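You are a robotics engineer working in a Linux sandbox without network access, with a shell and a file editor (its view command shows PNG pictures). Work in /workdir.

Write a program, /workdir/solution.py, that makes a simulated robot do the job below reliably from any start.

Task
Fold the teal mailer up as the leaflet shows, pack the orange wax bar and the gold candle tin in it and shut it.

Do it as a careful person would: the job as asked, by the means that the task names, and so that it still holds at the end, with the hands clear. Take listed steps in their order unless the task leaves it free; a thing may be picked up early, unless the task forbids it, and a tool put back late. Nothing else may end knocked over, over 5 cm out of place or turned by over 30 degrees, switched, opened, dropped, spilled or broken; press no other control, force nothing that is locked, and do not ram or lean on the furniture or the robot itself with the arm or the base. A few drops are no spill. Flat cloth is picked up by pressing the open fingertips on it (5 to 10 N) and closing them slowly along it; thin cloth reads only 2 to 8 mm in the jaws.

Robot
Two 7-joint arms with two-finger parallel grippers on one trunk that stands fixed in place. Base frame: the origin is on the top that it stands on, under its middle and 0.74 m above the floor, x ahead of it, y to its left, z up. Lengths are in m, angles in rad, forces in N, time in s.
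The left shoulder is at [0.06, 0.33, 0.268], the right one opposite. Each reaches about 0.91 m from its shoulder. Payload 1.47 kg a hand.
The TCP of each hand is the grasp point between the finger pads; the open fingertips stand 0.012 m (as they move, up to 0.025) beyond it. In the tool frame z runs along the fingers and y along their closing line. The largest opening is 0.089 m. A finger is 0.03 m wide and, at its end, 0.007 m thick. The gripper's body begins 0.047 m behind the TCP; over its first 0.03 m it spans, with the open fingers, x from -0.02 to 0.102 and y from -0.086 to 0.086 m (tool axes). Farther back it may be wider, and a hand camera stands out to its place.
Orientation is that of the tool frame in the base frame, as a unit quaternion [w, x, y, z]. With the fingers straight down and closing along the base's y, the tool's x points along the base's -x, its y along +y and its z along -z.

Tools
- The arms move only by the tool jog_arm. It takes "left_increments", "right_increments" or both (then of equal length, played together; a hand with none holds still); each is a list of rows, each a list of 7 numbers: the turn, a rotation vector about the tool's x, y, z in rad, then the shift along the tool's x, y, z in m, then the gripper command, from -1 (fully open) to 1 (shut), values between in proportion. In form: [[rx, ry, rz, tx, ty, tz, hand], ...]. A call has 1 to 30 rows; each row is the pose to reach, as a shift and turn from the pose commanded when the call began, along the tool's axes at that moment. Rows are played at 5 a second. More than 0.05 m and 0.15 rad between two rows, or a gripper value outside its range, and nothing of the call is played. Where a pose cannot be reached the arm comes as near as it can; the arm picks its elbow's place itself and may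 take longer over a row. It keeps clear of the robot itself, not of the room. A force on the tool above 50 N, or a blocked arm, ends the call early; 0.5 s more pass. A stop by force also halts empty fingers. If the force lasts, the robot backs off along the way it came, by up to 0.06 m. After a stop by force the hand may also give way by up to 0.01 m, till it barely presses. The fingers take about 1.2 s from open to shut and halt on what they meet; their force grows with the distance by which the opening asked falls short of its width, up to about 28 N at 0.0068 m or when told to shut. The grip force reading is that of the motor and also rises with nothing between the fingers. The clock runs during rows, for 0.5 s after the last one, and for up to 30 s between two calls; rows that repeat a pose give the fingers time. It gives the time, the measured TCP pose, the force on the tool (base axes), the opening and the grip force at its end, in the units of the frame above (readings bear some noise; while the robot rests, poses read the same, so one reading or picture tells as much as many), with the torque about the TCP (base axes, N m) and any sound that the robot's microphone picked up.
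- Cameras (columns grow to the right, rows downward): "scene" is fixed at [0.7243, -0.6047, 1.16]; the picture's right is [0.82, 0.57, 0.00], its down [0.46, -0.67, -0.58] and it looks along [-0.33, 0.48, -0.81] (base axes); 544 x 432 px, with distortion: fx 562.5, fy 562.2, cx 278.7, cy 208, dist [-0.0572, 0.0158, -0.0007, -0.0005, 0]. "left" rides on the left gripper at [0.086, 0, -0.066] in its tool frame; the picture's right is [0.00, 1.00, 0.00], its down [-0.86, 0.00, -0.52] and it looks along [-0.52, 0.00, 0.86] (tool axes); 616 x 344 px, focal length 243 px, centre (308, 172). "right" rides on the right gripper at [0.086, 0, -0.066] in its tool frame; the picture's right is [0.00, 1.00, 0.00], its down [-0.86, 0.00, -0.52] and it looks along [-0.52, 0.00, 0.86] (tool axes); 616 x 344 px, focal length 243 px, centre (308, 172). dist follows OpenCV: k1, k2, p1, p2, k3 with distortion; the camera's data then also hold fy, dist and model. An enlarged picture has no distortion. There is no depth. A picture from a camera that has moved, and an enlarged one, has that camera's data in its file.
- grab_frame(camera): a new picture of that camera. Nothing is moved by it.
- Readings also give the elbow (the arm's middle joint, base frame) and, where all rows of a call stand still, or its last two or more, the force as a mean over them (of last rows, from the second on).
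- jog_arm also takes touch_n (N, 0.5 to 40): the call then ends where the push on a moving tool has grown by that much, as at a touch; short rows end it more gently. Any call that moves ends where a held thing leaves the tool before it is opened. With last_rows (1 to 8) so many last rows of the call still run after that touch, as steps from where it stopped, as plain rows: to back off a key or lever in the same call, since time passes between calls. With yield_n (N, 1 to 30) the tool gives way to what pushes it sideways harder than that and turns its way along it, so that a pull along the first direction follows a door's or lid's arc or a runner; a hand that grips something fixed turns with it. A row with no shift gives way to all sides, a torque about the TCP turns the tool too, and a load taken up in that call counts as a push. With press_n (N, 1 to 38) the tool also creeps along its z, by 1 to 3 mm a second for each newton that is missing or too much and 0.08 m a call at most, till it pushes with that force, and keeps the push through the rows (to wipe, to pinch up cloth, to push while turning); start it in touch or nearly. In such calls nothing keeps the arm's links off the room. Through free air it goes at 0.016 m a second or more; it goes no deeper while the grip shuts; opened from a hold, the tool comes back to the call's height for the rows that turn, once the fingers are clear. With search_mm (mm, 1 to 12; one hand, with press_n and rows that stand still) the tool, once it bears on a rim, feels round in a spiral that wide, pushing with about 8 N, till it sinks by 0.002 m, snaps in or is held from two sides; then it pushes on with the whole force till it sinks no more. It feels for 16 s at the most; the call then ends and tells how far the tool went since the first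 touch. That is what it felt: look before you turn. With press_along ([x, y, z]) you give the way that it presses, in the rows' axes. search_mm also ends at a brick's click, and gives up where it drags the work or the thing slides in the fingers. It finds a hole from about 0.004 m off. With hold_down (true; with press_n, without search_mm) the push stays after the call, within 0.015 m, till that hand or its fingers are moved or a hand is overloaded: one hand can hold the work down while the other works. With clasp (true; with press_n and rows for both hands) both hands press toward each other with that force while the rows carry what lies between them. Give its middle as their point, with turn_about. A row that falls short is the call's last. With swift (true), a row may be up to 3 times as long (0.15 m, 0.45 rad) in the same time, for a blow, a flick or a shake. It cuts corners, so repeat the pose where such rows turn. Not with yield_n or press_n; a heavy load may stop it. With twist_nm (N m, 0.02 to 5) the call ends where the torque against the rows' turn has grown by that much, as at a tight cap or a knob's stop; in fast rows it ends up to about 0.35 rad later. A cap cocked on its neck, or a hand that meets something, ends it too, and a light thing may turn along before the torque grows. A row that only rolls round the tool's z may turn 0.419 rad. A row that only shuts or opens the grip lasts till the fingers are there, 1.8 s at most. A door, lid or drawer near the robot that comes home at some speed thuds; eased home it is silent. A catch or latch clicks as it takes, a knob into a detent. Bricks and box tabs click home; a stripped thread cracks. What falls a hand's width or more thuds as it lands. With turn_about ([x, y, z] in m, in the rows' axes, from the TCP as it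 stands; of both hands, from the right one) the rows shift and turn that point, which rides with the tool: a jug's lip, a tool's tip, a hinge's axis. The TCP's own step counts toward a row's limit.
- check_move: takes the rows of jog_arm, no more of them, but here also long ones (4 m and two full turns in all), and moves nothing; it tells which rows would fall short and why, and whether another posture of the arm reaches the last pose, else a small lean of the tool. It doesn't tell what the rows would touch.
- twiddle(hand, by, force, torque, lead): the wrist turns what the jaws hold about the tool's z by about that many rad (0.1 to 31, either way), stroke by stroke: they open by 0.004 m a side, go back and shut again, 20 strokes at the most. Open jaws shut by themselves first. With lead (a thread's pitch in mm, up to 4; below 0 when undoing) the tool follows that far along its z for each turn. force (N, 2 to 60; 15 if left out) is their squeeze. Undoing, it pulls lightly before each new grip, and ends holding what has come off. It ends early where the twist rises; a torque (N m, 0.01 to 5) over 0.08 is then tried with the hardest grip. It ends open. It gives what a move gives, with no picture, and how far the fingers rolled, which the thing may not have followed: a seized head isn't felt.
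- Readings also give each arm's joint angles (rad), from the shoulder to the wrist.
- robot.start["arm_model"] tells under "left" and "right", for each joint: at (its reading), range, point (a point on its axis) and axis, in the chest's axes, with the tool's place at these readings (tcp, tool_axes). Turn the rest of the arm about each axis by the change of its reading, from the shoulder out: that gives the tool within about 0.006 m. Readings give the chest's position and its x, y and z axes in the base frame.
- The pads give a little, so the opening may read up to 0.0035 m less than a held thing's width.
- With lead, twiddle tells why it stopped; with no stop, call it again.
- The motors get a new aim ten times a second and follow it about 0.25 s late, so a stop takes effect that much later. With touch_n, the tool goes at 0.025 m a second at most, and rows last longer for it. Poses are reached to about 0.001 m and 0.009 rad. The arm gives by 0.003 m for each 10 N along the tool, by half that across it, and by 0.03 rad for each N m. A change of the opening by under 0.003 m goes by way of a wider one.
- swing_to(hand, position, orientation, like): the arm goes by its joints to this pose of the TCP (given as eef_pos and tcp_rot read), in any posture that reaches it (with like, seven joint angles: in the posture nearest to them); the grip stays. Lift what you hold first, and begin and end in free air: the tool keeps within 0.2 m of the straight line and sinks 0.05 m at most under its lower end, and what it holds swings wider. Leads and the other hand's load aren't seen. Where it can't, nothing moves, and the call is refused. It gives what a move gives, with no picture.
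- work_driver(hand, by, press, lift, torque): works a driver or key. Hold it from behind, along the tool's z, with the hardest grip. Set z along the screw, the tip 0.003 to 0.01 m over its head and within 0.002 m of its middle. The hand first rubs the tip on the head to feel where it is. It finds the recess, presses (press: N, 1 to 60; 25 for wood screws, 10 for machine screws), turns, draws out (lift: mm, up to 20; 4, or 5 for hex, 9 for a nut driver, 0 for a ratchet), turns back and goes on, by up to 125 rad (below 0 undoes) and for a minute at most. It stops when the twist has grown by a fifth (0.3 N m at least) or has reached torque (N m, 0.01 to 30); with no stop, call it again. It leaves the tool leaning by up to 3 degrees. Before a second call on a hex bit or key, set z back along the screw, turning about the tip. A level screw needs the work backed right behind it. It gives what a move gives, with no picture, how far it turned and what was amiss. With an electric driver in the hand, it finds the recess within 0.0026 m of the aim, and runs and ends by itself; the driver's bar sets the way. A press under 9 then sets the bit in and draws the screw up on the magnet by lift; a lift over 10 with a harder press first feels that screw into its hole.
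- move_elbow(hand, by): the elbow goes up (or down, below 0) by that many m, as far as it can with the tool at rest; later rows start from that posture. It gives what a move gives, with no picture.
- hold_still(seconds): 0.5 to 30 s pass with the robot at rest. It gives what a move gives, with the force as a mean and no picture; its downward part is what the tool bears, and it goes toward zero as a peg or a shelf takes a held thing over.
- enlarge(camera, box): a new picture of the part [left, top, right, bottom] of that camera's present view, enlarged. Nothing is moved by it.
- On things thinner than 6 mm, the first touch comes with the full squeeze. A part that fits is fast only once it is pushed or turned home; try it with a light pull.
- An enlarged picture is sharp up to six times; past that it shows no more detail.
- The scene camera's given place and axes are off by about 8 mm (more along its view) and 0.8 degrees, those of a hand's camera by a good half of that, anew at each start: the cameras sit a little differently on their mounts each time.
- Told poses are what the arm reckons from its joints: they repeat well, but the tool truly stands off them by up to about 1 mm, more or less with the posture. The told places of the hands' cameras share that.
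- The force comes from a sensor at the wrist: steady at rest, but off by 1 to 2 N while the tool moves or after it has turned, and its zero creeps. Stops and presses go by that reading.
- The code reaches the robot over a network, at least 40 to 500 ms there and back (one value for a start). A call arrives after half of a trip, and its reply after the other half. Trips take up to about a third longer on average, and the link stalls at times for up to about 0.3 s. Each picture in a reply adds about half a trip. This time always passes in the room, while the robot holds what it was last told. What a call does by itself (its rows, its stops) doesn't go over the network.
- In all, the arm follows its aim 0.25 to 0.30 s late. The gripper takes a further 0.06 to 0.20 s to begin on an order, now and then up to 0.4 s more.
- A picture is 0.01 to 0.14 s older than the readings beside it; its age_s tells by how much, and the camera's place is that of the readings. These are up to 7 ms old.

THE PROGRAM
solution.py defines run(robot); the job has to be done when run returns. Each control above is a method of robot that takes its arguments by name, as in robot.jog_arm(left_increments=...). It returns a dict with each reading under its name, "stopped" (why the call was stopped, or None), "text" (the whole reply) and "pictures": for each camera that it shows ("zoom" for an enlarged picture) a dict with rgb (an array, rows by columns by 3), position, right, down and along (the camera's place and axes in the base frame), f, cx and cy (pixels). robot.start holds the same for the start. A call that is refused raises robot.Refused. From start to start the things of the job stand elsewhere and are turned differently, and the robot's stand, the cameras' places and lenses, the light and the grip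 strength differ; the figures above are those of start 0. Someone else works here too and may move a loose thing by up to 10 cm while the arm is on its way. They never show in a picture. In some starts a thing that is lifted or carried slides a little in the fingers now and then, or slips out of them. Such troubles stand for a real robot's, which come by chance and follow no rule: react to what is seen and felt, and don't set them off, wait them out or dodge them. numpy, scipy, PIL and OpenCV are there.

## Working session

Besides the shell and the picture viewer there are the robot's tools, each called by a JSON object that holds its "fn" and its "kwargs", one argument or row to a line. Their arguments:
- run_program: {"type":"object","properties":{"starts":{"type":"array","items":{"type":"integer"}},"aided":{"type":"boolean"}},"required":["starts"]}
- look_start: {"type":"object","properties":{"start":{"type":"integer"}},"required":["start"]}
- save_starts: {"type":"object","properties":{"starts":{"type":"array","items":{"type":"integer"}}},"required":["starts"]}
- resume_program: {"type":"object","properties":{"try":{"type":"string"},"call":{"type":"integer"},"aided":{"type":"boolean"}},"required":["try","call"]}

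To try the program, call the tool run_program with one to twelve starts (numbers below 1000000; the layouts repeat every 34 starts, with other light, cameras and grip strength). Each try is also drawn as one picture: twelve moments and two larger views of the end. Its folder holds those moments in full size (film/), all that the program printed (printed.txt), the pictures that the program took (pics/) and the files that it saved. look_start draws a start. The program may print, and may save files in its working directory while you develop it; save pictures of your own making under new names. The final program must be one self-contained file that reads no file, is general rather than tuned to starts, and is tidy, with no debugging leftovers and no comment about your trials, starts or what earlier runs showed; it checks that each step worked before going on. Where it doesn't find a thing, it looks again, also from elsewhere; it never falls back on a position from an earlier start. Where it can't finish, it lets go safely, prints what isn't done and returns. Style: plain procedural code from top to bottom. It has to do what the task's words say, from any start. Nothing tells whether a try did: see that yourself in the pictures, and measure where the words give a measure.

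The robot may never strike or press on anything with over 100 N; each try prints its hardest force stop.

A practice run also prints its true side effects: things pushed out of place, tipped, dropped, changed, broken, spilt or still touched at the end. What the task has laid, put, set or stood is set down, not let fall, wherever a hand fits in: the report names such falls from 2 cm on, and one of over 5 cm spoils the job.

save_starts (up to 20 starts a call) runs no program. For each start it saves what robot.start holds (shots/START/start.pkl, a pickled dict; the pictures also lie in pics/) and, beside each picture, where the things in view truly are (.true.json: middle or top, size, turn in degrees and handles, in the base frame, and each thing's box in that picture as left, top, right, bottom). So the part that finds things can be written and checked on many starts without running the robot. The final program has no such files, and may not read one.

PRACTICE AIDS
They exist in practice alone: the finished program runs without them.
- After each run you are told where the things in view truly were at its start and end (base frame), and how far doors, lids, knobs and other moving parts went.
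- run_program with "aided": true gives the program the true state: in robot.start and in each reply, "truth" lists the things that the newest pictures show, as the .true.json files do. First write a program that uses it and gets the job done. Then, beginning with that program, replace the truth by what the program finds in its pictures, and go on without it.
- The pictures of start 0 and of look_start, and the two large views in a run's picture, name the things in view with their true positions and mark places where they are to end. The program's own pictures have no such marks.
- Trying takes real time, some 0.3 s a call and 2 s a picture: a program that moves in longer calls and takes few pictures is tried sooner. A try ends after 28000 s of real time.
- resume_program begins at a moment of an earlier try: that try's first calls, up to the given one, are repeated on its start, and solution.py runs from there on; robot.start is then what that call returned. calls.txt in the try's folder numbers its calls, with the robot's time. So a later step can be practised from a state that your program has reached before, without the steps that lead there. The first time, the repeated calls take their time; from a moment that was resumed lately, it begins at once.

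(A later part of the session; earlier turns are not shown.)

{"fn": "run_program", "kwargs": {
  "starts": [45,39,44,46,50,54,55,60,27,30,31,32],
  "aided": true
}}

```text
start 45: the program ran to its end; ended at 653 s after 342 calls; force stops 0; side effects: none; picture: runs/065_start45/film.png
truly, at the start (base frame, m): teal mailer middle [0.166, -0.048, 0.002], turned 104.0 degrees; orange wax bar middle [0.221, 0.314, 0.009], turned -111.0 degrees; teal mailer inside top [0.162, -0.049, 0.003], turned 104.0 degrees; gold candle tin middle [0.005, 0.158, 0.01], turned -2.0 degrees; teal mailer front wall middle [0.251, -0.026, 0.002], turned to 0.0 degrees (shut 90.0, open 0.0); teal mailer right front ear middle [0.22, 0.09, 0.002], turned to -0.0 degrees (shut 90.0, open 0.0); teal mailer left front ear middle [0.279, -0.143, 0.002], turned to -0.0 degrees (shut 90.0, open 0.0); teal mailer right outer wall middle [0.133, 0.078, 0.002], turned to -0.0 degrees (shut 90.0, open 0.0); teal mailer right wall top middle [0.125, 0.112, 0.002], turned to 0.0 degrees (shut 90.0, open 0.0); teal mailer left outer wall middle [0.198, -0.174, 0.002], turned to 0.0 degrees (shut 90.0, open 0.0); teal mailer right inner wall middle [0.116, 0.145, 0.002], turned to 0.0 degrees (shut 90.0, open 0.0); teal mailer left wall top middle [0.206, -0.208, 0.002], turned to 0.0 degrees (shut 90.0, open 0.0)
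truly, at the end (base frame, m): teal mailer right wall top middle [0.258, 0.061, 0.064], turned to 92.5 degrees (shut 90.0, open 0.0); teal mailer left wall top middle [0.252, -0.13, 0.064], turned to 92.5 degrees (shut 90.0, open 0.0); teal mailer right outer wall middle [0.258, 0.064, 0.033], turned to 89.6 degrees (shut 90.0, open 0.0); teal mailer right lid wing middle [0.257, 0.052, 0.039], turned to 90.0 degrees (shut 90.0, open 0.0); teal mailer right inner wall middle [0.258, 0.057, 0.033], turned to 86.9 degrees (shut 90.0, open 0.0); teal mailer left outer wall middle [0.252, -0.133, 0.033], turned to 89.6 degrees (shut 90.0, open 0.0); teal mailer left lid wing middle [0.251, -0.121, 0.039], turned to 90.6 degrees (shut 90.0, open 0.0); teal mailer left inner wall middle [0.252, -0.126, 0.033], turned to 86.8 degrees (shut 90.0, open 0.0); teal mailer lid middle [0.255, -0.035, 0.062], turned to 91.2 degrees (shut 90.0, open 0.0); teal mailer front wall middle [0.312, -0.036, 0.033], turned to 89.1 degrees (shut 90.0, open 0.0); teal mailer tuck flap middle [0.309, -0.036, 0.032], turned to 88.4 degrees (shut 90.0, open 0.0); teal mailer back wall middle [0.199, -0.033, 0.033], turned to 91.2 degrees (shut 90.0, open 0.0); thumb nut middle [0.193, -0.515, 0.008], turned -90.0 degrees; vent pipe middle [0.108, -0.522, 0.039], turned -90.0 degrees; pipe rack middle [0.108, -0.55, 0.01], turned 90.0 degrees; vent pipe middle [0.108, -0.578, 0.039], turned -90.0 degrees
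truly, parts that move: teal mailer front wall turns from 90 (shut) to 0 (open) degrees: 0 at the start, 0 to 137.4 on the way, 89.1 at the end; teal mailer right front ear turns from 90 (shut) to 0 (open) degrees: -0 at the start, -5.2 to 151.9 on the way, 89.5 at the end; teal mailer left front ear turns from 90 (shut) to 0 (open) degrees: -0 at the start, -5.2 to 151.7 on the way, 89.5 at the end; teal mailer right outer wall turns from 90 (shut) to 0 (open) degrees: -0 at the start, -0.1 to 90.5 on the way, 89.6 at the end; teal mailer right wall top turns from 90 (shut) to 0 (open) degrees: 0 at the start, 0 to 98.7 on the way, 92.5 at the end; teal mailer left outer wall turns from 90 (shut) to 0 (open) degrees: 0 at the start, 0 to 90.4 on the way, 89.6 at the end; teal mailer right inner wall turns from 90 (shut) to 0 (open) degrees: 0 at the start, 0 to 109.2 on the way, 86.9 at the end; teal mailer left wall top turns from 90 (shut) to 0 (open) degrees: 0 at the start, 0 to 98.2 on the way, 92.5 at the end

start 39: the program ran to its end; ended at 598 s after 314 calls; force stops 0; side effects: none; picture: runs/065_start39/film.png
truly, at the start (base frame, m): teal mailer middle [0.247, -0.039, 0.002], turned 86.0 degrees; orange wax bar middle [0.118, 0.197, 0.009], turned -126.0 degrees; teal mailer inside top [0.243, -0.039, 0.003], turned 86.0 degrees; gold candle tin middle [0.239, 0.288, 0.01], turned 115.0 degrees; teal mailer front wall middle [0.335, -0.045, 0.002], turned to 0.0 degrees (shut 90.0, open 0.0); teal mailer right front ear middle [0.342, 0.075, 0.002], turned to -0.0 degrees (shut 90.0, open 0.0); teal mailer left front ear middle [0.326, -0.165, 0.002], turned to -0.0 degrees (shut 90.0, open 0.0); teal mailer right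 outer wall middle [0.256, 0.09, 0.002], turned to -0.0 degrees (shut 90.0, open 0.0); teal mailer left outer wall middle [0.239, -0.169, 0.002], turned to 0.0 degrees (shut 90.0, open 0.0); teal mailer right inner wall middle [0.26, 0.159, 0.002], turned to 0.0 degrees (shut 90.0, open 0.0); teal mailer right wall top middle [0.258, 0.125, 0.002], turned to 0.0 degrees (shut 90.0, open 0.0); teal mailer left wall top middle [0.236, -0.204, 0.002], turned to 0.0 degrees (shut 90.0, open 0.0); teal mailer left inner wall middle [0.234, -0.238, 0.002], turned to 0.0 degrees (shut 90.0, open 0.0); teal mailer back wall middle [0.159, -0.034, 0.002], turned to -0.0 degrees (shut 90.0, open 0.0); teal mailer right back ear middle [0.169, 0.086, 0.002], turned to 0.0 degrees (shut 90.0, open 0.0); teal mailer left back ear middle [0.153, -0.153, 0.002], turned to 0.0 degrees (shut 90.0, open 0.0)
truly, at the end (base frame, m): teal mailer right wall top middle [0.355, 0.057, 0.064], turned to 92.5 degrees (shut 90.0, open 0.0); teal mailer left wall top middle [0.351, -0.133, 0.064], turned to 92.8 degrees (shut 90.0, open 0.0); teal mailer right outer wall middle [0.355, 0.061, 0.033], turned to 89.6 degrees (shut 90.0, open 0.0); teal mailer right lid wing middle [0.354, 0.049, 0.039], turned to 90.2 degrees (shut 90.0, open 0.0); teal mailer left outer wall middle [0.351, -0.136, 0.033], turned to 89.6 degrees (shut 90.0, open 0.0); teal mailer left lid wing middle [0.35, -0.125, 0.039], turned to 89.0 degrees (shut 90.0, open 0.0); teal mailer right inner wall middle [0.354, 0.054, 0.033], turned to 86.8 degrees (shut 90.0, open 0.0); teal mailer left inner wall middle [0.351, -0.129, 0.033], turned to 86.5 degrees (shut 90.0, open 0.0); teal mailer lid middle [0.352,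 -0.038, 0.062], turned to 91.2 degrees (shut 90.0, open 0.0); teal mailer front wall middle [0.41, -0.039, 0.033], turned to 89.1 degrees (shut 90.0, open 0.0); teal mailer back wall middle [0.297, -0.037, 0.033], turned to 91.2 degrees (shut 90.0, open 0.0); thumb nut middle [0.293, -0.515, 0.008], turned -90.0 degrees; vent pipe middle [0.208, -0.522, 0.039], turned -90.0 degrees; pipe rack middle [0.208, -0.55, 0.01], turned 90.0 degrees; vent pipe middle [0.208, -0.578, 0.039], turned -90.0 degrees
truly, parts that move: teal mailer front wall turns from 90 (shut) to 0 (open) degrees: 0 at the start, 0 to 143.7 on the way, 89.1 at the end; teal mailer right front ear turns from 90 (shut) to 0 (open) degrees: -0 at the start, -19.8 to 150.1 on the way, 89.5 at the end; teal mailer left front ear turns from 90 (shut) to 0 (open) degrees: -0 at the start, -19.8 to 148.4 on the way, 89.5 at the end; teal mailer right outer wall turns from 90 (shut) to 0 (open) degrees: -0 at the start, -0.1 to 90.4 on the way, 89.6 at the end; teal mailer left outer wall turns from 90 (shut) to 0 (open) degrees: 0 at the start, 0 to 90.4 on the way, 89.6 at the end; teal mailer right inner wall turns from 90 (shut) to 0 (open) degrees: 0 at the start, 0 to 108.6 on the way, 86.8 at the end; teal mailer right wall top turns from 90 (shut) to 0 (open) degrees: 0 at the start, 0 to 98.1 on the way, 92.5 at the end; teal mailer left wall top turns from 90 (shut) to 0 (open) degrees: 0 at the start, 0 to 98.8 on the way, 92.8 at the end

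start 44: the program ran to its end; ended at 568 s after 324 calls; force stops 0; side effects: none; picture: runs/065_start44/film.png
truly, at the start (base frame, m): teal mailer middle [0.263, -0.039, 0.002], turned 102.0 degrees; orange wax bar middle [0.346, 0.266, 0.009], turned 85.0 degrees; teal mailer inside top [0.259, -0.04, 0.003], turned 102.0 degrees; gold candle tin middle [0.101, 0.129, 0.01], turned -174.0 degrees; teal mailer front wall middle [0.349, -0.021, 0.002], turned to 0.0 degrees (shut 90.0, open 0.0); teal mailer left front ear middle [0.373, -0.139, 0.002], turned to -0.0 degrees (shut 90.0, open 0.0); teal mailer right front ear middle [0.323, 0.096, 0.002], turned to -0.0 degrees (shut 90.0, open 0.0); teal mailer left outer wall middle [0.29, -0.167, 0.002], turned to 0.0 degrees (shut 90.0, open 0.0); teal mailer left wall top middle [0.297, -0.201, 0.002], turned to 0.0 degrees (shut 90.0, open 0.0); teal mailer left inner wall middle [0.305, -0.234, 0.002], turned to 0.0 degrees (shut 90.0, open 0.0); teal mailer right outer wall middle [0.236, 0.088, 0.002], turned to -0.0 degrees (shut 90.0, open 0.0); teal mailer back wall middle [0.177, -0.058, 0.002], turned to -0.0 degrees (shut 90.0, open 0.0); teal mailer left back ear middle [0.203, -0.175, 0.002], turned to 0.0 degrees (shut 90.0, open 0.0); teal mailer right wall top middle [0.229, 0.122, 0.002], turned to 0.0 degrees (shut 90.0, open 0.0); teal mailer right inner wall middle [0.222, 0.155, 0.002], turned to 0.0 degrees (shut 90.0, open 0.0); teal mailer right back ear middle [0.154, 0.06, 0.002], turned to 0.0 degrees (shut 90.0, open 0.0)
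truly, at the end (base frame, m): teal mailer right wall top middle [0.349, 0.058, 0.064], turned to 92.7 degrees (shut 90.0, open 0.0); teal mailer left wall top middle [0.345, -0.133, 0.064], turned to 92.5 degrees (shut 90.0, open 0.0); teal mailer right outer wall middle [0.349, 0.061, 0.033], turned to 89.6 degrees (shut 90.0, open 0.0); teal mailer right lid wing middle [0.348, 0.049, 0.039], turned to 89.8 degrees (shut 90.0, open 0.0); teal mailer left outer wall middle [0.345, -0.136, 0.033], turned to 89.6 degrees (shut 90.0, open 0.0); teal mailer right inner wall middle [0.349, 0.054, 0.033], turned to 86.7 degrees (shut 90.0, open 0.0); teal mailer left lid wing middle [0.344, -0.125, 0.039], turned to 89.8 degrees (shut 90.0, open 0.0); teal mailer left inner wall middle [0.345, -0.129, 0.033], turned to 86.8 degrees (shut 90.0, open 0.0); teal mailer lid middle [0.346, -0.038, 0.062], turned to 91.2 degrees (shut 90.0, open 0.0); teal mailer front wall middle [0.404, -0.039, 0.033], turned to 89.1 degrees (shut 90.0, open 0.0); teal mailer back wall middle [0.291, -0.036, 0.033], turned to 91.2 degrees (shut 90.0, open 0.0); thumb nut middle [0.293, -0.515, 0.008], turned -90.0 degrees; vent pipe middle [0.208, -0.522, 0.039], turned -90.0 degrees; pipe rack middle [0.208, -0.55, 0.01], turned 90.0 degrees
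truly, parts that move: teal mailer front wall turns from 90 (shut) to 0 (open) degrees: 0 at the start, 0 to 147 on the way, 89.1 at the end; teal mailer left front ear turns from 90 (shut) to 0 (open) degrees: -0 at the start, -27.9 to 151 on the way, 89.5 at the end; teal mailer right front ear turns from 90 (shut) to 0 (open) degrees: -0 at the start, -27.9 to 149.1 on the way, 89.5 at the end; teal mailer left outer wall turns from 90 (shut) to 0 (open) degrees: 0 at the start, 0 to 90.4 on the way, 89.6 at the end; teal mailer left wall top turns from 90 (shut) to 0 (open) degrees: 0 at the start, 0 to 98.7 on the way, 92.5 at the end; teal mailer left inner wall turns from 90 (shut) to 0 (open) degrees: 0 at the start, 0 to 108.3 on the way, 86.8 at the end; teal mailer right outer wall turns from 90 (shut) to 0 (open) degrees: -0 at the start, -0.1 to 90.5 on the way, 89.6 at the end; teal mailer back wall turns from 90 (shut) to 0 (open) degrees: -0 at the start, -1.5 to 148.4 on the way, 91.2 at the end

start 46: the program ran to its end; ended at 588 s after 311 calls; force stops 0; side effects: none; picture: runs/065_start46/film.png
truly, at the start (base frame, m): teal mailer middle [0.238, -0.053, 0.002], turned 94.0 degrees; orange wax bar middle [0.292, 0.266, 0.009], turned 115.0 degrees; teal mailer inside top [0.234, -0.053, 0.003], turned 94.0 degrees; teal mailer front wall middle [0.325, -0.048, 0.002], turned to 0.0 degrees (shut 90.0, open 0.0); teal mailer left front ear middle [0.332, -0.167, 0.002], turned to -0.0 degrees (shut 90.0, open 0.0); teal mailer left outer wall middle [0.246, -0.183, 0.002], turned to 0.0 degrees (shut 90.0, open 0.0); teal mailer left wall top middle [0.248, -0.218, 0.002], turned to 0.0 degrees (shut 90.0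, open 0.0); teal mailer right front ear middle [0.317, 0.072, 0.002], turned to -0.0 degrees (shut 90.0, open 0.0); teal mailer left inner wall middle [0.25, -0.252, 0.002], turned to 0.0 degrees (shut 90.0, open 0.0); teal mailer right outer wall middle [0.229, 0.077, 0.002], turned to -0.0 degrees (shut 90.0, open 0.0); teal mailer back wall middle [0.15, -0.059, 0.002], turned to -0.0 degrees (shut 90.0, open 0.0); teal mailer left back ear middle [0.159, -0.178, 0.002], turned to 0.0 degrees (shut 90.0, open 0.0); teal mailer right wall top middle [0.227, 0.111, 0.002], turned to 0.0 degrees (shut 90.0, open 0.0); teal mailer right inner wall middle [0.225, 0.146, 0.002], turned to 0.0 degrees (shut 90.0, open 0.0)
truly, at the end (base frame, m): teal mailer right wall top middle [0.3, 0.06, 0.064], turned to 92.5 degrees (shut 90.0, open 0.0); teal mailer left wall top middle [0.297, -0.13, 0.064], turned to 92.6 degrees (shut 90.0, open 0.0); teal mailer right outer wall middle [0.3, 0.063, 0.033], turned to 89.6 degrees (shut 90.0, open 0.0); teal mailer right lid wing middle [0.299, 0.052, 0.039], turned to 89.0 degrees (shut 90.0, open 0.0); teal mailer right inner wall middle [0.3, 0.056, 0.033], turned to 86.9 degrees (shut 90.0, open 0.0); teal mailer left outer wall middle [0.297, -0.134, 0.033], turned to 89.6 degrees (shut 90.0, open 0.0); teal mailer left lid wing middle [0.297, -0.122, 0.039], turned to 89.0 degrees (shut 90.0, open 0.0); teal mailer left inner wall middle [0.297, -0.127, 0.033], turned to 86.7 degrees (shut 90.0, open 0.0); teal mailer lid middle [0.298, -0.035, 0.062], turned to 91.2 degrees (shut 90.0, open 0.0); teal mailer front wall middle [0.356, -0.036, 0.033], turned to 89.1 degrees (shut 90.0, open 0.0); teal mailer back wall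 middle [0.243, -0.034, 0.033], turned to 91.2 degrees (shut 90.0, open 0.0); thumb nut middle [0.243, -0.515, 0.008], turned -90.0 degrees; vent pipe middle [0.158, -0.522, 0.039], turned -90.0 degrees; pipe rack middle [0.158, -0.55, 0.01], turned 90.0 degrees; vent pipe middle [0.158, -0.578, 0.039], turned -90.0 degrees
truly, parts that move: teal mailer front wall turns from 90 (shut) to 0 (open) degrees: 0 at the start, 0 to 139.8 on the way, 89.1 at the end; teal mailer left front ear turns from 90 (shut) to 0 (open) degrees: -0 at the start, -10.1 to 148.5 on the way, 89.5 at the end; teal mailer left outer wall turns from 90 (shut) to 0 (open) degrees: 0 at the start, 0 to 90.4 on the way, 89.6 at the end; teal mailer left wall top turns from 90 (shut) to 0 (open) degrees: 0 at the start, 0 to 99.1 on the way, 92.6 at the end; teal mailer right front ear turns from 90 (shut) to 0 (open) degrees: -0 at the start, -10.1 to 149.8 on the way, 89.5 at the end; teal mailer left inner wall turns from 90 (shut) to 0 (open) degrees: 0 at the start, 0 to 109 on the way, 86.7 at the end; teal mailer right outer wall turns from 90 (shut) to 0 (open) degrees: -0 at the start, -0.1 to 90.4 on the way, 89.6 at the end; teal mailer back wall turns from 90 (shut) to 0 (open) degrees: -0 at the start, -1.3 to 149.1 on the way, 91.2 at the end

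start 50: the program ran to its end; ended at 628 s after 357 calls; force stops 0; side effects: none; picture: runs/065_start50/film.png
truly, at the start (base frame, m): teal mailer middle [0.179, -0.06, 0.002], turned 65.0 degrees; teal mailer inside top [0.175, -0.059, 0.003], turned 65.0 degrees; gold candle tin middle [0.297, 0.18, 0.01], turned 146.0 degrees; teal mailer right front ear middle [0.308, 0.012, 0.002], turned to -0.0 degrees (shut 90.0, open 0.0); teal mailer front wall middle [0.259, -0.097, 0.002], turned to 0.0 degrees (shut 90.0, open 0.0); teal mailer right outer wall middle [0.234, 0.057, 0.002], turned to -0.0 degrees (shut 90.0, open 0.0); teal mailer right wall top middle [0.249, 0.089, 0.002], turned to 0.0 degrees (shut 90.0, open 0.0); teal mailer right inner wall middle [0.263, 0.12, 0.002], turned to 0.0 degrees (shut 90.0, open 0.0); teal mailer left front ear middle [0.207, -0.206, 0.002], turned to -0.0 degrees (shut 90.0, open 0.0); teal mailer right back ear middle [0.151, 0.085, 0.002], turned to 0.0 degrees (shut 90.0, open 0.0); teal mailer left outer wall middle [0.124, -0.178, 0.002], turned to 0.0 degrees (shut 90.0, open 0.0); teal mailer back wall middle [0.099, -0.023, 0.002], turned to -0.0 degrees (shut 90.0, open 0.0)
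truly, at the end (base frame, m): teal mailer right wall top middle [0.308, 0.057, 0.064], turned to 92.7 degrees (shut 90.0, open 0.0); teal mailer left wall top middle [0.297, -0.133, 0.065], turned to 81.7 degrees (shut 90.0, open 0.0); teal mailer right outer wall middle [0.308, 0.06, 0.033], turned to 89.6 degrees (shut 90.0, open 0.0); teal mailer right lid wing middle [0.307, 0.049, 0.039], turned to 89.1 degrees (shut 90.0, open 0.0); teal mailer right inner wall middle [0.308, 0.053, 0.033], turned to 86.7 degrees (shut 90.0, open 0.0); teal mailer left outer wall middle [0.297, -0.137, 0.033], turned to 89.6 degrees (shut 90.0, open 0.0); teal mailer left lid wing middle [0.297, -0.125, 0.039], turned to 90.9 degrees (shut 90.0, open 0.0); teal mailer left inner wall middle [0.297, -0.13, 0.035], turned to 97.6 degrees (shut 90.0, open 0.0); teal mailer lid middle [0.302, -0.038, 0.062], turned to 91.2 degrees (shut 90.0, open 0.0); teal mailer front wall middle [0.359, -0.042, 0.033], turned to 89.1 degrees (shut 90.0, open 0.0); teal mailer tuck flap middle [0.356, -0.041, 0.032], turned to 88.4 degrees (shut 90.0, open 0.0); teal mailer back wall middle [0.247, -0.035, 0.033], turned to 91.2 degrees (shut 90.0, open 0.0); thumb nut middle [0.243, -0.465, 0.008], turned -90.0 degrees; vent pipe middle [0.158, -0.472, 0.039], turned -90.0 degrees; pipe rack middle [0.158, -0.5, 0.01], turned 90.0 degrees
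truly, parts that move: teal mailer right front ear turns from 90 (shut) to 0 (open) degrees: -0 at the start, -21 to 149.1 on the way, 89.5 at the end; teal mailer front wall turns from 90 (shut) to 0 (open) degrees: 0 at the start, 0 to 144.2 on the way, 89.1 at the end; teal mailer right outer wall turns from 90 (shut) to 0 (open) degrees: -0 at the start, -0.1 to 90.4 on the way, 89.6 at the end; teal mailer right wall top turns from 90 (shut) to 0 (open) degrees: 0 at the start, 0 to 95.4 on the way, 92.7 at the end; teal mailer right inner wall turns from 90 (shut) to 0 (open) degrees: 0 at the start, 0 to 109.6 on the way, 86.7 at the end; teal mailer left front ear turns from 90 (shut) to 0 (open) degrees: -0 at the start, -21 to 149.1 on the way, 89.5 at the end; teal mailer right back ear turns from 90 (shut) to 0 (open) degrees: 0 at the start, -28 to 153.8 on the way, 89.5 at the end; teal mailer left outer wall turns from 90 (shut) to 0 (open) degrees: 0 at the start, -0.1 to 90.3 on the way, 89.6 at the end

start 54: the program ran to its end; ended at 591 s after 325 calls; force stops 0; side effects: none; picture: runs/065_start54/film.png
truly, at the start (base frame, m): teal mailer middle [0.211, -0.128, 0.002], turned 100.0 degrees; orange wax bar middle [0.185, 0.208, 0.009], turned -46.0 degrees; teal mailer inside top [0.207, -0.128, 0.003], turned 100.0 degrees; gold candle tin middle [0.331, 0.281, 0.01], turned 90.0 degrees; teal mailer front wall middle [0.297, -0.112, 0.002], turned to 0.0 degrees (shut 90.0, open 0.0); teal mailer left front ear middle [0.317, -0.231, 0.002], turned to -0.0 degrees (shut 90.0, open 0.0); teal mailer right front ear middle [0.275, 0.005, 0.002], turned to -0.0 degrees (shut 90.0, open 0.0); teal mailer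 left outer wall middle [0.234, -0.256, 0.002], turned to 0.0 degrees (shut 90.0, open 0.0); teal mailer right outer wall middle [0.188, 0.0, 0.002], turned to -0.0 degrees (shut 90.0, open 0.0); teal mailer left wall top middle [0.24, -0.29, 0.002], turned to 0.0 degrees (shut 90.0, open 0.0); teal mailer right wall top middle [0.182, 0.035, 0.002], turned to 0.0 degrees (shut 90.0, open 0.0); teal mailer left inner wall middle [0.246, -0.324, 0.002], turned to 0.0 degrees (shut 90.0, open 0.0); teal mailer back wall middle [0.124, -0.143, 0.002], turned to -0.0 degrees (shut 90.0, open 0.0); teal mailer right inner wall middle [0.176, 0.068, 0.002], turned to 0.0 degrees (shut 90.0, open 0.0); teal mailer left back ear middle [0.146, -0.261, 0.002], turned to 0.0 degrees (shut 90.0, open 0.0); teal mailer right back ear middle [0.105, -0.025, 0.002], turned to 0.0 degrees (shut 90.0, open 0.0)
truly, at the end (base frame, m): teal mailer left wall top middle [0.345, -0.132, 0.064], turned to 92.5 degrees (shut 90.0, open 0.0); teal mailer right wall top middle [0.343, 0.059, 0.064], turned to 92.4 degrees (shut 90.0, open 0.0); teal mailer left outer wall middle [0.345, -0.135, 0.033], turned to 89.6 degrees (shut 90.0, open 0.0); teal mailer right outer wall middle [0.343, 0.062, 0.033], turned to 89.6 degrees (shut 90.0, open 0.0); teal mailer left lid wing middle [0.344, -0.124, 0.039], turned to 89.4 degrees (shut 90.0, open 0.0); teal mailer right lid wing middle [0.342, 0.051, 0.039], turned to 89.0 degrees (shut 90.0, open 0.0); teal mailer left inner wall middle [0.345, -0.128, 0.033], turned to 86.9 degrees (shut 90.0, open 0.0); teal mailer right inner wall middle [0.343, 0.055, 0.033], turned to 87.0 degrees (shut 90.0, open 0.0); teal mailer lid middle [0.344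, -0.036, 0.062], turned to 91.2 degrees (shut 90.0, open 0.0); teal mailer front wall middle [0.401, -0.036, 0.033], turned to 89.1 degrees (shut 90.0, open 0.0); teal mailer back wall middle [0.288, -0.037, 0.033], turned to 91.2 degrees (shut 90.0, open 0.0); thumb nut middle [0.293, -0.515, 0.008], turned -90.0 degrees; vent pipe middle [0.208, -0.522, 0.039], turned -90.0 degrees; pipe rack middle [0.208, -0.55, 0.01], turned 90.0 degrees
truly, parts that move: teal mailer front wall turns from 90 (shut) to 0 (open) degrees: 0 at the start, 0 to 145.5 on the way, 89.1 at the end; teal mailer left front ear turns from 90 (shut) to 0 (open) degrees: -0 at the start, -24.8 to 149.5 on the way, 89.5 at the end; teal mailer right front ear turns from 90 (shut) to 0 (open) degrees: -0 at the start, -24.8 to 152.1 on the way, 89.5 at the end; teal mailer left outer wall turns from 90 (shut) to 0 (open) degrees: 0 at the start, 0 to 90.4 on the way, 89.6 at the end; teal mailer right outer wall turns from 90 (shut) to 0 (open) degrees: -0 at the start, -0 to 90.4 on the way, 89.6 at the end; teal mailer left wall top turns from 90 (shut) to 0 (open) degrees: 0 at the start, 0 to 98.3 on the way, 92.5 at the end; teal mailer right wall top turns from 90 (shut) to 0 (open) degrees: 0 at the start, 0 to 98.3 on the way, 92.4 at the end; teal mailer left inner wall turns from 90 (shut) to 0 (open) degrees: 0 at the start, 0 to 108.5 on the way, 86.9 at the end

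start 55: the program ran to its end; ended at 567 s after 320 calls; force stops 0; side effects: none; picture: runs/065_start55/film.png
truly, at the start (base frame, m): teal mailer middle [0.205, -0.096, 0.002], turned 82.0 degrees; orange wax bar middle [0.3, 0.2, 0.009], turned -83.0 degrees; teal mailer inside top [0.201, -0.096, 0.003], turned 82.0 degrees; gold candle tin middle [0.097, 0.196, 0.01], turned -45.0 degrees; teal mailer right inner wall middle [0.232, 0.101, 0.002], turned to 0.0 degrees (shut 90.0, open 0.0); teal mailer right front ear middle [0.307, 0.011, 0.002], turned to -0.0 degrees (shut 90.0, open 0.0); teal mailer front wall middle [0.292, -0.108, 0.002], turned to 0.0 degrees (shut 90.0, open 0.0); teal mailer right wall top middle [0.228, 0.067, 0.002], turned to 0.0 degrees (shut 90.0, open 0.0); teal mailer right outer wall middle [0.223, 0.032, 0.002], turned to -0.0 degrees (shut 90.0, open 0.0); teal mailer left front ear middle [0.275, -0.227, 0.002], turned to -0.0 degrees (shut 90.0, open 0.0); teal mailer left outer wall middle [0.187, -0.225, 0.002], turned to 0.0 degrees (shut 90.0, open 0.0); teal mailer right back ear middle [0.136, 0.034, 0.002], turned to 0.0 degrees (shut 90.0, open 0.0); teal mailer left wall top middle [0.183, -0.26, 0.002], turned to 0.0 degrees (shut 90.0, open 0.0); teal mailer left inner wall middle [0.178, -0.294, 0.002], turned to 0.0 degrees (shut 90.0, open 0.0); teal mailer back wall middle [0.118, -0.084, 0.002], turned to -0.0 degrees (shut 90.0, open 0.0); teal mailer left back ear middle [0.103, -0.203, 0.002], turned to 0.0 degrees (shut 90.0, open 0.0)
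truly, at the end (base frame, m): teal mailer left wall top middle [0.293, -0.133, 0.064], turned to 92.6 degrees (shut 90.0, open 0.0); teal mailer right wall top middle [0.293, 0.058, 0.064], turned to 92.6 degrees (shut 90.0, open 0.0); teal mailer left outer wall middle [0.293, -0.136, 0.033], turned to 89.6 degrees (shut 90.0, open 0.0); teal mailer right outer wall middle [0.293, 0.061, 0.033], turned to 89.6 degrees (shut 90.0, open 0.0); teal mailer right lid wing middle [0.292, 0.05, 0.039], turned to 89.2 degrees (shut 90.0, open 0.0); teal mailer left lid wing middle [0.292, -0.125, 0.039], turned to 89.7 degrees (shut 90.0, open 0.0); teal mailer left inner wall middle [0.293, -0.129, 0.033], turned to 86.7 degrees (shut 90.0, open 0.0); teal mailer right inner wall middle [0.293, 0.054, 0.033], turned to 86.8 degrees (shut 90.0, open 0.0); teal mailer lid middle [0.293, -0.037, 0.062], turned to 91.2 degrees (shut 90.0, open 0.0); teal mailer front wall middle [0.35, -0.038, 0.033], turned to 89.1 degrees (shut 90.0, open 0.0); teal mailer back wall middle [0.237, -0.037, 0.033], turned to 91.2 degrees (shut 90.0, open 0.0); thumb nut middle [0.243, -0.465, 0.008], turned -90.0 degrees; vent pipe middle [0.158, -0.472, 0.039], turned -90.0 degrees; pipe rack middle [0.158, -0.5, 0.01], turned 90.0 degrees; vent pipe middle [0.158, -0.528, 0.039], turned -90.0 degrees
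truly, parts that move: teal mailer right inner wall turns from 90 (shut) to 0 (open) degrees: 0 at the start, 0 to 109 on the way, 86.8 at the end; teal mailer right front ear turns from 90 (shut) to 0 (open) degrees: -0 at the start, -11.5 to 148.7 on the way, 89.5 at the end; teal mailer front wall turns from 90 (shut) to 0 (open) degrees: 0 at the start, 0 to 140.5 on the way, 89.1 at the end; teal mailer right wall top turns from 90 (shut) to 0 (open) degrees: 0 at the start, 0 to 97.7 on the way, 92.6 at the end; teal mailer right outer wall turns from 90 (shut) to 0 (open) degrees: -0 at the start, -0 to 90.4 on the way, 89.6 at the end; teal mailer left front ear turns from 90 (shut) to 0 (open) degrees: -0 at the start, -11.5 to 149.3 on the way, 89.5 at the end; teal mailer left outer wall turns from 90 (shut) to 0 (open) degrees: 0 at the start, 0 to 90.3 on the way, 89.6 at the end; teal mailer right back ear turns from 90 (shut) to 0 (open) degrees: 0 at the start, -27.8 to 158.2 on the way, 89.5 at the end

start 60: the program ran to its end; ended at 602 s after 302 calls; force stops 0; side effects: none; picture: runs/065_start60/film.png
truly, at the start (base frame, m): teal mailer middle [0.24, -0.143, 0.002], turned 61.0 degrees; orange wax bar middle [0.299, 0.142, 0.009], turned -161.0 degrees; teal mailer inside top [0.237, -0.141, 0.003], turned 61.0 degrees; gold candle tin middle [0.085, 0.177, 0.01], turned -107.0 degrees; teal mailer right inner wall middle [0.337, 0.031, 0.002], turned to 0.0 degrees (shut 90.0, open 0.0); teal mailer right wall top middle [0.32, 0.001, 0.002], turned to 0.0 degrees (shut 90.0, open 0.0); teal mailer front wall middle [0.317, -0.185, 0.002], turned to 0.0 degrees (shut 90.0, open 0.0); teal mailer right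 outer wall middle [0.303, -0.029, 0.002], turned to -0.0 degrees (shut 90.0, open 0.0); teal mailer left front ear middle [0.258, -0.29, 0.002], turned to -0.0 degrees (shut 90.0, open 0.0); teal mailer right front ear middle [0.374, -0.08, 0.002], turned to -0.0 degrees (shut 90.0, open 0.0); teal mailer right back ear middle [0.223, 0.004, 0.002], turned to 0.0 degrees (shut 90.0, open 0.0); teal mailer left outer wall middle [0.177, -0.257, 0.002], turned to 0.0 degrees (shut 90.0, open 0.0); teal mailer left wall top middle [0.16, -0.287, 0.002], turned to 0.0 degrees (shut 90.0, open 0.0); teal mailer right lid wing middle [0.141, 0.038, 0.002], turned to 0.0 degrees (shut 90.0, open 0.0); teal mailer left inner wall middle [0.144, -0.317, 0.002], turned to 0.0 degrees (shut 90.0, open 0.0); teal mailer back wall middle [0.163, -0.1, 0.002], turned to -0.0 degrees (shut 90.0, open 0.0)
truly, at the end (base frame, m): teal mailer middle [0.342, -0.037, 0.002], turned 89.0 degrees; teal mailer right wall top middle [0.343, 0.058, 0.064], turned to 92.5 degrees (shut 90.0, open 0.0); teal mailer left wall top middle [0.341, -0.132, 0.064], turned to 92.8 degrees (shut 90.0, open 0.0); teal mailer right outer wall middle [0.343, 0.062, 0.033], turned to 89.6 degrees (shut 90.0, open 0.0); teal mailer right lid wing middle [0.342, 0.05, 0.039], turned to 91.1 degrees (shut 90.0, open 0.0); teal mailer left outer wall middle [0.341, -0.135, 0.033], turned to 89.6 degrees (shut 90.0, open 0.0); teal mailer right inner wall middle [0.343, 0.055, 0.033], turned to 86.8 degrees (shut 90.0, open 0.0); teal mailer left lid wing middle [0.34, -0.124, 0.039], turned to 89.0 degrees (shut 90.0, open 0.0); teal mailer left inner wall middle [0.341, -0.128, 0.033], turned to 86.5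 degrees (shut 90.0, open 0.0); teal mailer lid middle [0.342, -0.037, 0.062], turned to 91.2 degrees (shut 90.0, open 0.0); teal mailer front wall middle [0.399, -0.037, 0.033], turned to 89.1 degrees (shut 90.0, open 0.0); teal mailer tuck flap middle [0.396, -0.037, 0.032], turned to 88.4 degrees (shut 90.0, open 0.0); teal mailer back wall middle [0.286, -0.036, 0.033], turned to 91.2 degrees (shut 90.0, open 0.0); thumb nut middle [0.293, -0.515, 0.008], turned -90.0 degrees; vent pipe middle [0.208, -0.522, 0.039], turned -90.0 degrees; pipe rack middle [0.208, -0.55, 0.01], turned 90.0 degrees
truly, parts that move: teal mailer right inner wall turns from 90 (shut) to 0 (open) degrees: 0 at the start, 0 to 109.1 on the way, 86.8 at the end; teal mailer right wall top turns from 90 (shut) to 0 (open) degrees: 0 at the start, 0 to 97.6 on the way, 92.5 at the end; teal mailer front wall turns from 90 (shut) to 0 (open) degrees: 0 at the start, 0 to 142.1 on the way, 89.1 at the end; teal mailer right outer wall turns from 90 (shut) to 0 (open) degrees: -0 at the start, -0.1 to 90.4 on the way, 89.6 at the end; teal mailer left front ear turns from 90 (shut) to 0 (open) degrees: -0 at the start, -14.9 to 150.1 on the way, 89.5 at the end; teal mailer right front ear turns from 90 (shut) to 0 (open) degrees: -0 at the start, -14.9 to 149.4 on the way, 89.5 at the end; teal mailer right back ear turns from 90 (shut) to 0 (open) degrees: 0 at the start, -30.2 to 158 on the way, 89.5 at the end; teal mailer left outer wall turns from 90 (shut) to 0 (open) degrees: 0 at the start, 0 to 90.3 on the way, 89.6 at the end

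start 27: the program ran to its end; ended at 644 s after 329 calls; force stops 0; side effects: none; picture: runs/065_start27/film.png
truly, at the start (base frame, m): teal mailer middle [0.219, -0.096, 0.002], turned 100.0 degrees; orange wax bar middle [0.063, 0.193, 0.009], turned 125.0 degrees; teal mailer inside top [0.216, -0.097, 0.003], turned 100.0 degrees; teal mailer front wall middle [0.306, -0.081, 0.002], turned to 0.0 degrees (shut 90.0, open 0.0); teal mailer right front ear middle [0.284, 0.037, 0.002], turned to -0.0 degrees (shut 90.0, open 0.0); teal mailer left front ear middle [0.326, -0.2, 0.002], turned to -0.0 degrees (shut 90.0, open 0.0); teal mailer right outer wall middle [0.197, 0.032, 0.002], turned to -0.0 degrees (shut 90.0, open 0.0); teal mailer left outer wall middle [0.242, -0.224, 0.002], turned to 0.0 degrees (shut 90.0, open 0.0); teal mailer right wall top middle [0.191, 0.066, 0.002], turned to 0.0 degrees (shut 90.0, open 0.0); teal mailer left wall top middle [0.248, -0.259, 0.002], turned to 0.0 degrees (shut 90.0, open 0.0); teal mailer right inner wall middle [0.185, 0.1, 0.002], turned to 0.0 degrees (shut 90.0, open 0.0); teal mailer back wall middle [0.133, -0.112, 0.002], turned to -0.0 degrees (shut 90.0, open 0.0); teal mailer left inner wall middle [0.254, -0.293, 0.002], turned to 0.0 degrees (shut 90.0, open 0.0); teal mailer right back ear middle [0.113, 0.007, 0.002], turned to 0.0 degrees (shut 90.0, open 0.0); teal mailer left back ear middle [0.155, -0.23, 0.002], turned to 0.0 degrees (shut 90.0, open 0.0)
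truly, at the end (base frame, m): teal mailer right wall top middle [0.354, 0.058, 0.064], turned to 92.4 degrees (shut 90.0, open 0.0); teal mailer left wall top middle [0.348, -0.132, 0.064], turned to 92.5 degrees (shut 90.0, open 0.0); teal mailer right outer wall middle [0.354, 0.062, 0.033], turned to 89.6 degrees (shut 90.0, open 0.0); teal mailer right lid wing middle [0.353, 0.049, 0.039], turned to 91.7 degrees (shut 90.0, open 0.0); teal mailer right inner wall middle [0.354, 0.054, 0.033], turned to 86.9 degrees (shut 90.0, open 0.0); teal mailer left outer wall middle [0.348, -0.135, 0.033], turned to 89.6 degrees (shut 90.0, open 0.0); teal mailer left lid wing middle [0.347, -0.124, 0.039], turned to 89.0 degrees (shut 90.0, open 0.0); teal mailer left inner wall middle [0.348, -0.128, 0.033], turned to 86.9 degrees (shut 90.0, open 0.0); teal mailer lid middle [0.351, -0.037, 0.062], turned to 91.2 degrees (shut 90.0, open 0.0); teal mailer front wall middle [0.408, -0.039, 0.033], turned to 89.1 degrees (shut 90.0, open 0.0); teal mailer back wall middle [0.295, -0.035, 0.033], turned to 91.2 degrees (shut 90.0, open 0.0); thumb nut middle [0.293, -0.515, 0.008], turned -90.0 degrees; vent pipe middle [0.208, -0.522, 0.039], turned -90.0 degrees; pipe rack middle [0.208, -0.55, 0.01], turned 90.0 degrees
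truly, parts that move: teal mailer front wall turns from 90 (shut) to 0 (open) degrees: 0 at the start, 0 to 142 on the way, 89.1 at the end; teal mailer right front ear turns from 90 (shut) to 0 (open) degrees: -0 at the start, -14.8 to 151 on the way, 89.5 at the end; teal mailer left front ear turns from 90 (shut) to 0 (open) degrees: -0 at the start, -14.8 to 150 on the way, 89.5 at the end; teal mailer right outer wall turns from 90 (shut) to 0 (open) degrees: -0 at the start, -0.1 to 90.4 on the way, 89.6 at the end; teal mailer left outer wall turns from 90 (shut) to 0 (open) degrees: 0 at the start, 0 to 90.4 on the way, 89.6 at the end; teal mailer right wall top turns from 90 (shut) to 0 (open) degrees: 0 at the start, 0 to 98.1 on the way, 92.4 at the end; teal mailer left wall top turns from 90 (shut) to 0 (open) degrees: 0 at the start, 0 to 99.2 on the way, 92.5 at the end; teal mailer right inner wall turns from 90 (shut) to 0 (open) degrees: 0 at the start, 0 to 109.1 on the way, 86.9 at the end

start 30: the program ran to its end; ended at 640 s after 325 calls; force stops 0; side effects: none; picture: runs/065_start30/film.png
truly, at the start (base frame, m): teal mailer middle [0.166, -0.05, 0.002], turned 74.0 degrees; gold candle tin middle [0.298, 0.222, 0.01], turned 6.0 degrees; teal mailer right front ear middle [0.282, 0.041, 0.002], turned to -0.0 degrees (shut 90.0, open 0.0); teal mailer front wall middle [0.25, -0.074, 0.002], turned to 0.0 degrees (shut 90.0, open 0.0); teal mailer right outer wall middle [0.202, 0.075, 0.002], turned to -0.0 degrees (shut 90.0, open 0.0); teal mailer right inner wall middle [0.221, 0.142, 0.002], turned to 0.0 degrees (shut 90.0, open 0.0); teal mailer left front ear middle [0.215, -0.189, 0.002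], turned to -0.0 degrees (shut 90.0, open 0.0); teal mailer right back ear middle [0.116, 0.09, 0.002], turned to 0.0 degrees (shut 90.0, open 0.0)
truly, at the end (base frame, m): teal mailer right wall top middle [0.304, 0.057, 0.064], turned to 92.6 degrees (shut 90.0, open 0.0); teal mailer left wall top middle [0.298, -0.133, 0.064], turned to 92.4 degrees (shut 90.0, open 0.0); teal mailer right outer wall middle [0.304, 0.06, 0.033], turned to 89.6 degrees (shut 90.0, open 0.0); teal mailer right lid wing middle [0.303, 0.049, 0.039], turned to 89.3 degrees (shut 90.0, open 0.0); teal mailer left outer wall middle [0.298, -0.137, 0.033], turned to 89.6 degrees (shut 90.0, open 0.0); teal mailer left lid wing middle [0.298, -0.125, 0.039], turned to 91.1 degrees (shut 90.0, open 0.0); teal mailer right inner wall middle [0.304, 0.053, 0.033], turned to 86.8 degrees (shut 90.0, open 0.0); teal mailer left inner wall middle [0.298, -0.13, 0.033], turned to 86.9 degrees (shut 90.0, open 0.0); teal mailer lid middle [0.301, -0.038, 0.062], turned to 91.2 degrees (shut 90.0, open 0.0); teal mailer front wall middle [0.358, -0.04, 0.033], turned to 89.1 degrees (shut 90.0, open 0.0); teal mailer tuck flap middle [0.355, -0.04, 0.032], turned to 88.4 degrees (shut 90.0, open 0.0); teal mailer back wall middle [0.245, -0.037, 0.033], turned to 91.2 degrees (shut 90.0, open 0.0); thumb nut middle [0.243, -0.465, 0.008], turned -90.0 degrees; vent pipe middle [0.158, -0.472, 0.039], turned -90.0 degrees; pipe rack middle [0.158, -0.5, 0.01], turned 90.0 degrees; vent pipe middle [0.158, -0.528, 0.039], turned -90.0 degrees
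truly, parts that move: teal mailer right front ear turns from 90 (shut) to 0 (open) degrees: -0 at the start, -13.1 to 151.2 on the way, 89.5 at the end; teal mailer front wall turns from 90 (shut) to 0 (open) degrees: 0 at the start, 0 to 141.2 on the way, 89.1 at the end; teal mailer right outer wall turns from 90 (shut) to 0 (open) degrees: -0 at the start, -0.1 to 90.5 on the way, 89.6 at the end; teal mailer right inner wall turns from 90 (shut) to 0 (open) degrees: 0 at the start, 0 to 108.3 on the way, 86.8 at the end; teal mailer left front ear turns from 90 (shut) to 0 (open) degrees: -0 at the start, -13.1 to 149.7 on the way, 89.5 at the end; teal mailer right back ear turns from 90 (shut) to 0 (open) degrees: 0 at the start, -27.8 to 154.6 on the way, 89.5 at the end; teal mailer left outer wall turns from 90 (shut) to 0 (open) degrees: 0 at the start, 0 to 90.4 on the way, 89.6 at the end; teal mailer left wall top turns from 90 (shut) to 0 (open) degrees: 0 at the start, 0 to 98.9 on the way, 92.4 at the end

start 31: the program ran to its end; ended at 615 s after 339 calls; force stops 0; side effects: none; picture: runs/065_start31/film.png
truly, at the start (base frame, m): teal mailer middle [0.233, -0.036, 0.002], turned 73.0 degrees; orange wax bar middle [0.159, 0.237, 0.009], turned 5.0 degrees; teal mailer inside top [0.229, -0.035, 0.003], turned 73.0 degrees; gold candle tin middle [0.295, 0.328, 0.01], turned -140.0 degrees; teal mailer right front ear middle [0.351, 0.053, 0.002], turned to -0.0 degrees (shut 90.0, open 0.0); teal mailer front wall middle [0.317, -0.062, 0.002], turned to 0.0 degrees (shut 90.0, open 0.0); teal mailer right outer wall middle [0.271, 0.088, 0.002], turned to -0.0 degrees (shut 90.0, open 0.0); teal mailer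 right wall top middle [0.281, 0.121, 0.002], turned to 0.0 degrees (shut 90.0, open 0.0); teal mailer right inner wall middle [0.291, 0.154, 0.002], turned to 0.0 degrees (shut 90.0, open 0.0); teal mailer left front ear middle [0.28, -0.177, 0.002], turned to -0.0 degrees (shut 90.0, open 0.0); teal mailer right back ear middle [0.185, 0.104, 0.002], turned to 0.0 degrees (shut 90.0, open 0.0); teal mailer back wall middle [0.149, -0.01, 0.002], turned to -0.0 degrees (shut 90.0, open 0.0); teal mailer left outer wall middle [0.194, -0.161, 0.002], turned to 0.0 degrees (shut 90.0, open 0.0)
truly, at the end (base frame, m): teal mailer right wall top middle [0.351, 0.059, 0.065], turned to 89.0 degrees (shut 90.0, open 0.0); teal mailer left wall top middle [0.346, -0.131, 0.065], turned to 90.0 degrees (shut 90.0, open 0.0); teal mailer right outer wall middle [0.351, 0.062, 0.033], turned to 89.6 degrees (shut 90.0, open 0.0); teal mailer right lid wing middle [0.35, 0.051, 0.039], turned to 89.1 degrees (shut 90.0, open 0.0); teal mailer left outer wall middle [0.345, -0.135, 0.033], turned to 89.6 degrees (shut 90.0, open 0.0); teal mailer right inner wall middle [0.351, 0.055, 0.034], turned to 90.3 degrees (shut 90.0, open 0.0); teal mailer left lid wing middle [0.345, -0.124, 0.039], turned to 89.0 degrees (shut 90.0, open 0.0); teal mailer left inner wall middle [0.346, -0.128, 0.034], turned to 89.3 degrees (shut 90.0, open 0.0); teal mailer lid middle [0.348, -0.036, 0.062], turned to 91.2 degrees (shut 90.0, open 0.0); teal mailer front wall middle [0.405, -0.038, 0.033], turned to 89.1 degrees (shut 90.0, open 0.0); teal mailer back wall middle [0.292, -0.035, 0.033], turned to 91.2 degrees (shut 90.0, open 0.0); thumb nut middle [0.293, -0.515, 0.008], turned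 -90.0 degrees; vent pipe middle [0.208, -0.522, 0.039], turned -90.0 degrees; pipe rack middle [0.208, -0.55, 0.01], turned 90.0 degrees; vent pipe middle [0.208, -0.578, 0.039], turned -90.0 degrees
truly, parts that move: teal mailer right front ear turns from 90 (shut) to 0 (open) degrees: -0 at the start, -14 to 148 on the way, 89.5 at the end; teal mailer front wall turns from 90 (shut) to 0 (open) degrees: 0 at the start, 0 to 141.7 on the way, 89.1 at the end; teal mailer right outer wall turns from 90 (shut) to 0 (open) degrees: -0 at the start, -0 to 90.5 on the way, 89.6 at the end; teal mailer right wall top turns from 90 (shut) to 0 (open) degrees: 0 at the start, 0 to 91.4 on the way, 89 at the end; teal mailer right inner wall turns from 90 (shut) to 0 (open) degrees: 0 at the start, 0 to 108.7 on the way, 90.3 at the end; teal mailer left front ear turns from 90 (shut) to 0 (open) degrees: -0 at the start, -14 to 149.9 on the way, 89.5 at the end; teal mailer right back ear turns from 90 (shut) to 0 (open) degrees: 0 at the start, -29.1 to 159.3 on the way, 89.5 at the end; teal mailer back wall turns from 90 (shut) to 0 (open) degrees: -0 at the start, -1.2 to 148.5 on the way, 91.2 at the end

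start 32: the program ran to its end; ended at 569 s after 305 calls; force stops 0; side effects: none; picture: runs/065_start32/film.png
truly, at the start (base frame, m): teal mailer middle [0.269, -0.121, 0.002], turned 91.0 degrees; orange wax bar middle [0.12, 0.139, 0.009], turned 64.0 degrees; teal mailer inside top [0.265, -0.121, 0.003], turned 91.0 degrees; gold candle tin middle [0.326, 0.192, 0.01], turned -53.0 degrees; teal mailer left front ear middle [0.358, -0.239, 0.002], turned to -0.0 degrees (shut 90.0, open 0.0); teal mailer front wall middle [0.357, -0.119, 0.002], turned to 0.0 degrees (shut 90.0, open 0.0); teal mailer right inner wall middle [0.267, 0.079, 0.002], turned to 0.0 degrees (shut 90.0, open 0.0); teal mailer right front ear middle [0.354, 0.001, 0.002], turned to -0.0 degrees (shut 90.0, open 0.0); teal mailer right wall top middle [0.267, 0.044, 0.002], turned to 0.0 degrees (shut 90.0, open 0.0); teal mailer left outer wall middle [0.271, -0.251, 0.002], turned to 0.0 degrees (shut 90.0, open 0.0); teal mailer right outer wall middle [0.268, 0.009, 0.002], turned to -0.0 degrees (shut 90.0, open 0.0); teal mailer left wall top middle [0.272, -0.285, 0.002], turned to 0.0 degrees (shut 90.0, open 0.0); teal mailer left inner wall middle [0.272, -0.32, 0.002], turned to 0.0 degrees (shut 90.0, open 0.0); teal mailer right back ear middle [0.181, -0.002, 0.002], turned to 0.0 degrees (shut 90.0, open 0.0); teal mailer left back ear middle [0.184, -0.242, 0.002], turned to 0.0 degrees (shut 90.0, open 0.0); teal mailer back wall middle [0.181, -0.122, 0.002], turned to -0.0 degrees (shut 90.0, open 0.0)
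truly, at the end (base frame, m): teal mailer right wall top middle [0.35, 0.059, 0.064], turned to 92.4 degrees (shut 90.0, open 0.0); teal mailer left wall top middle [0.346, -0.131, 0.064], turned to 92.8 degrees (shut 90.0, open 0.0); teal mailer right outer wall middle [0.35, 0.063, 0.033], turned to 89.6 degrees (shut 90.0, open 0.0); teal mailer right lid wing middle [0.349, 0.051, 0.039], turned to 90.3 degrees (shut 90.0, open 0.0); teal mailer right inner wall middle [0.35, 0.056, 0.033], turned to 86.9 degrees (shut 90.0, open 0.0); teal mailer left outer wall middle [0.346, -0.134, 0.033], turned to 89.6 degrees (shut 90.0, open 0.0); teal mailer left lid wing middle [0.345, -0.123, 0.039], turned to 89.0 degrees (shut 90.0, open 0.0); teal mailer left inner wall middle [0.346, -0.127, 0.033], turned to 86.6 degrees (shut 90.0, open 0.0); teal mailer lid middle [0.347, -0.036, 0.062], turned to 91.2 degrees (shut 90.0, open 0.0); teal mailer front wall middle [0.405, -0.037, 0.033], turned to 89.1 degrees (shut 90.0, open 0.0); teal mailer back wall middle [0.292, -0.035, 0.033], turned to 91.2 degrees (shut 90.0, open 0.0); thumb nut middle [0.293, -0.515, 0.008], turned -90.0 degrees; vent pipe middle [0.208, -0.522, 0.039], turned -90.0 degrees; pipe rack middle [0.208, -0.55, 0.01], turned 90.0 degrees
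truly, parts that move: teal mailer left front ear turns from 90 (shut) to 0 (open) degrees: -0 at the start, -17.5 to 150.8 on the way, 89.5 at the end; teal mailer front wall turns from 90 (shut) to 0 (open) degrees: 0 at the start, 0 to 142.9 on the way, 89.1 at the end; teal mailer right inner wall turns from 90 (shut) to 0 (open) degrees: 0 at the start, 0 to 109.2 on the way, 86.9 at the end; teal mailer right front ear turns from 90 (shut) to 0 (open) degrees: -0 at the start, -17.5 to 150.8 on the way, 89.5 at the end; teal mailer right wall top turns from 90 (shut) to 0 (open) degrees: 0 at the start, 0 to 97.8 on the way, 92.4 at the end; teal mailer left outer wall turns from 90 (shut) to 0 (open) degrees: 0 at the start, 0 to 90.4 on the way, 89.6 at the end; teal mailer right outer wall turns from 90 (shut) to 0 (open) degrees: -0 at the start, -0 to 90.5 on the way, 89.6 at the end; teal mailer left wall top turns from 90 (shut) to 0 (open) degrees: 0 at the start, 0 to 98.4 on the way, 92.8 at the end
```

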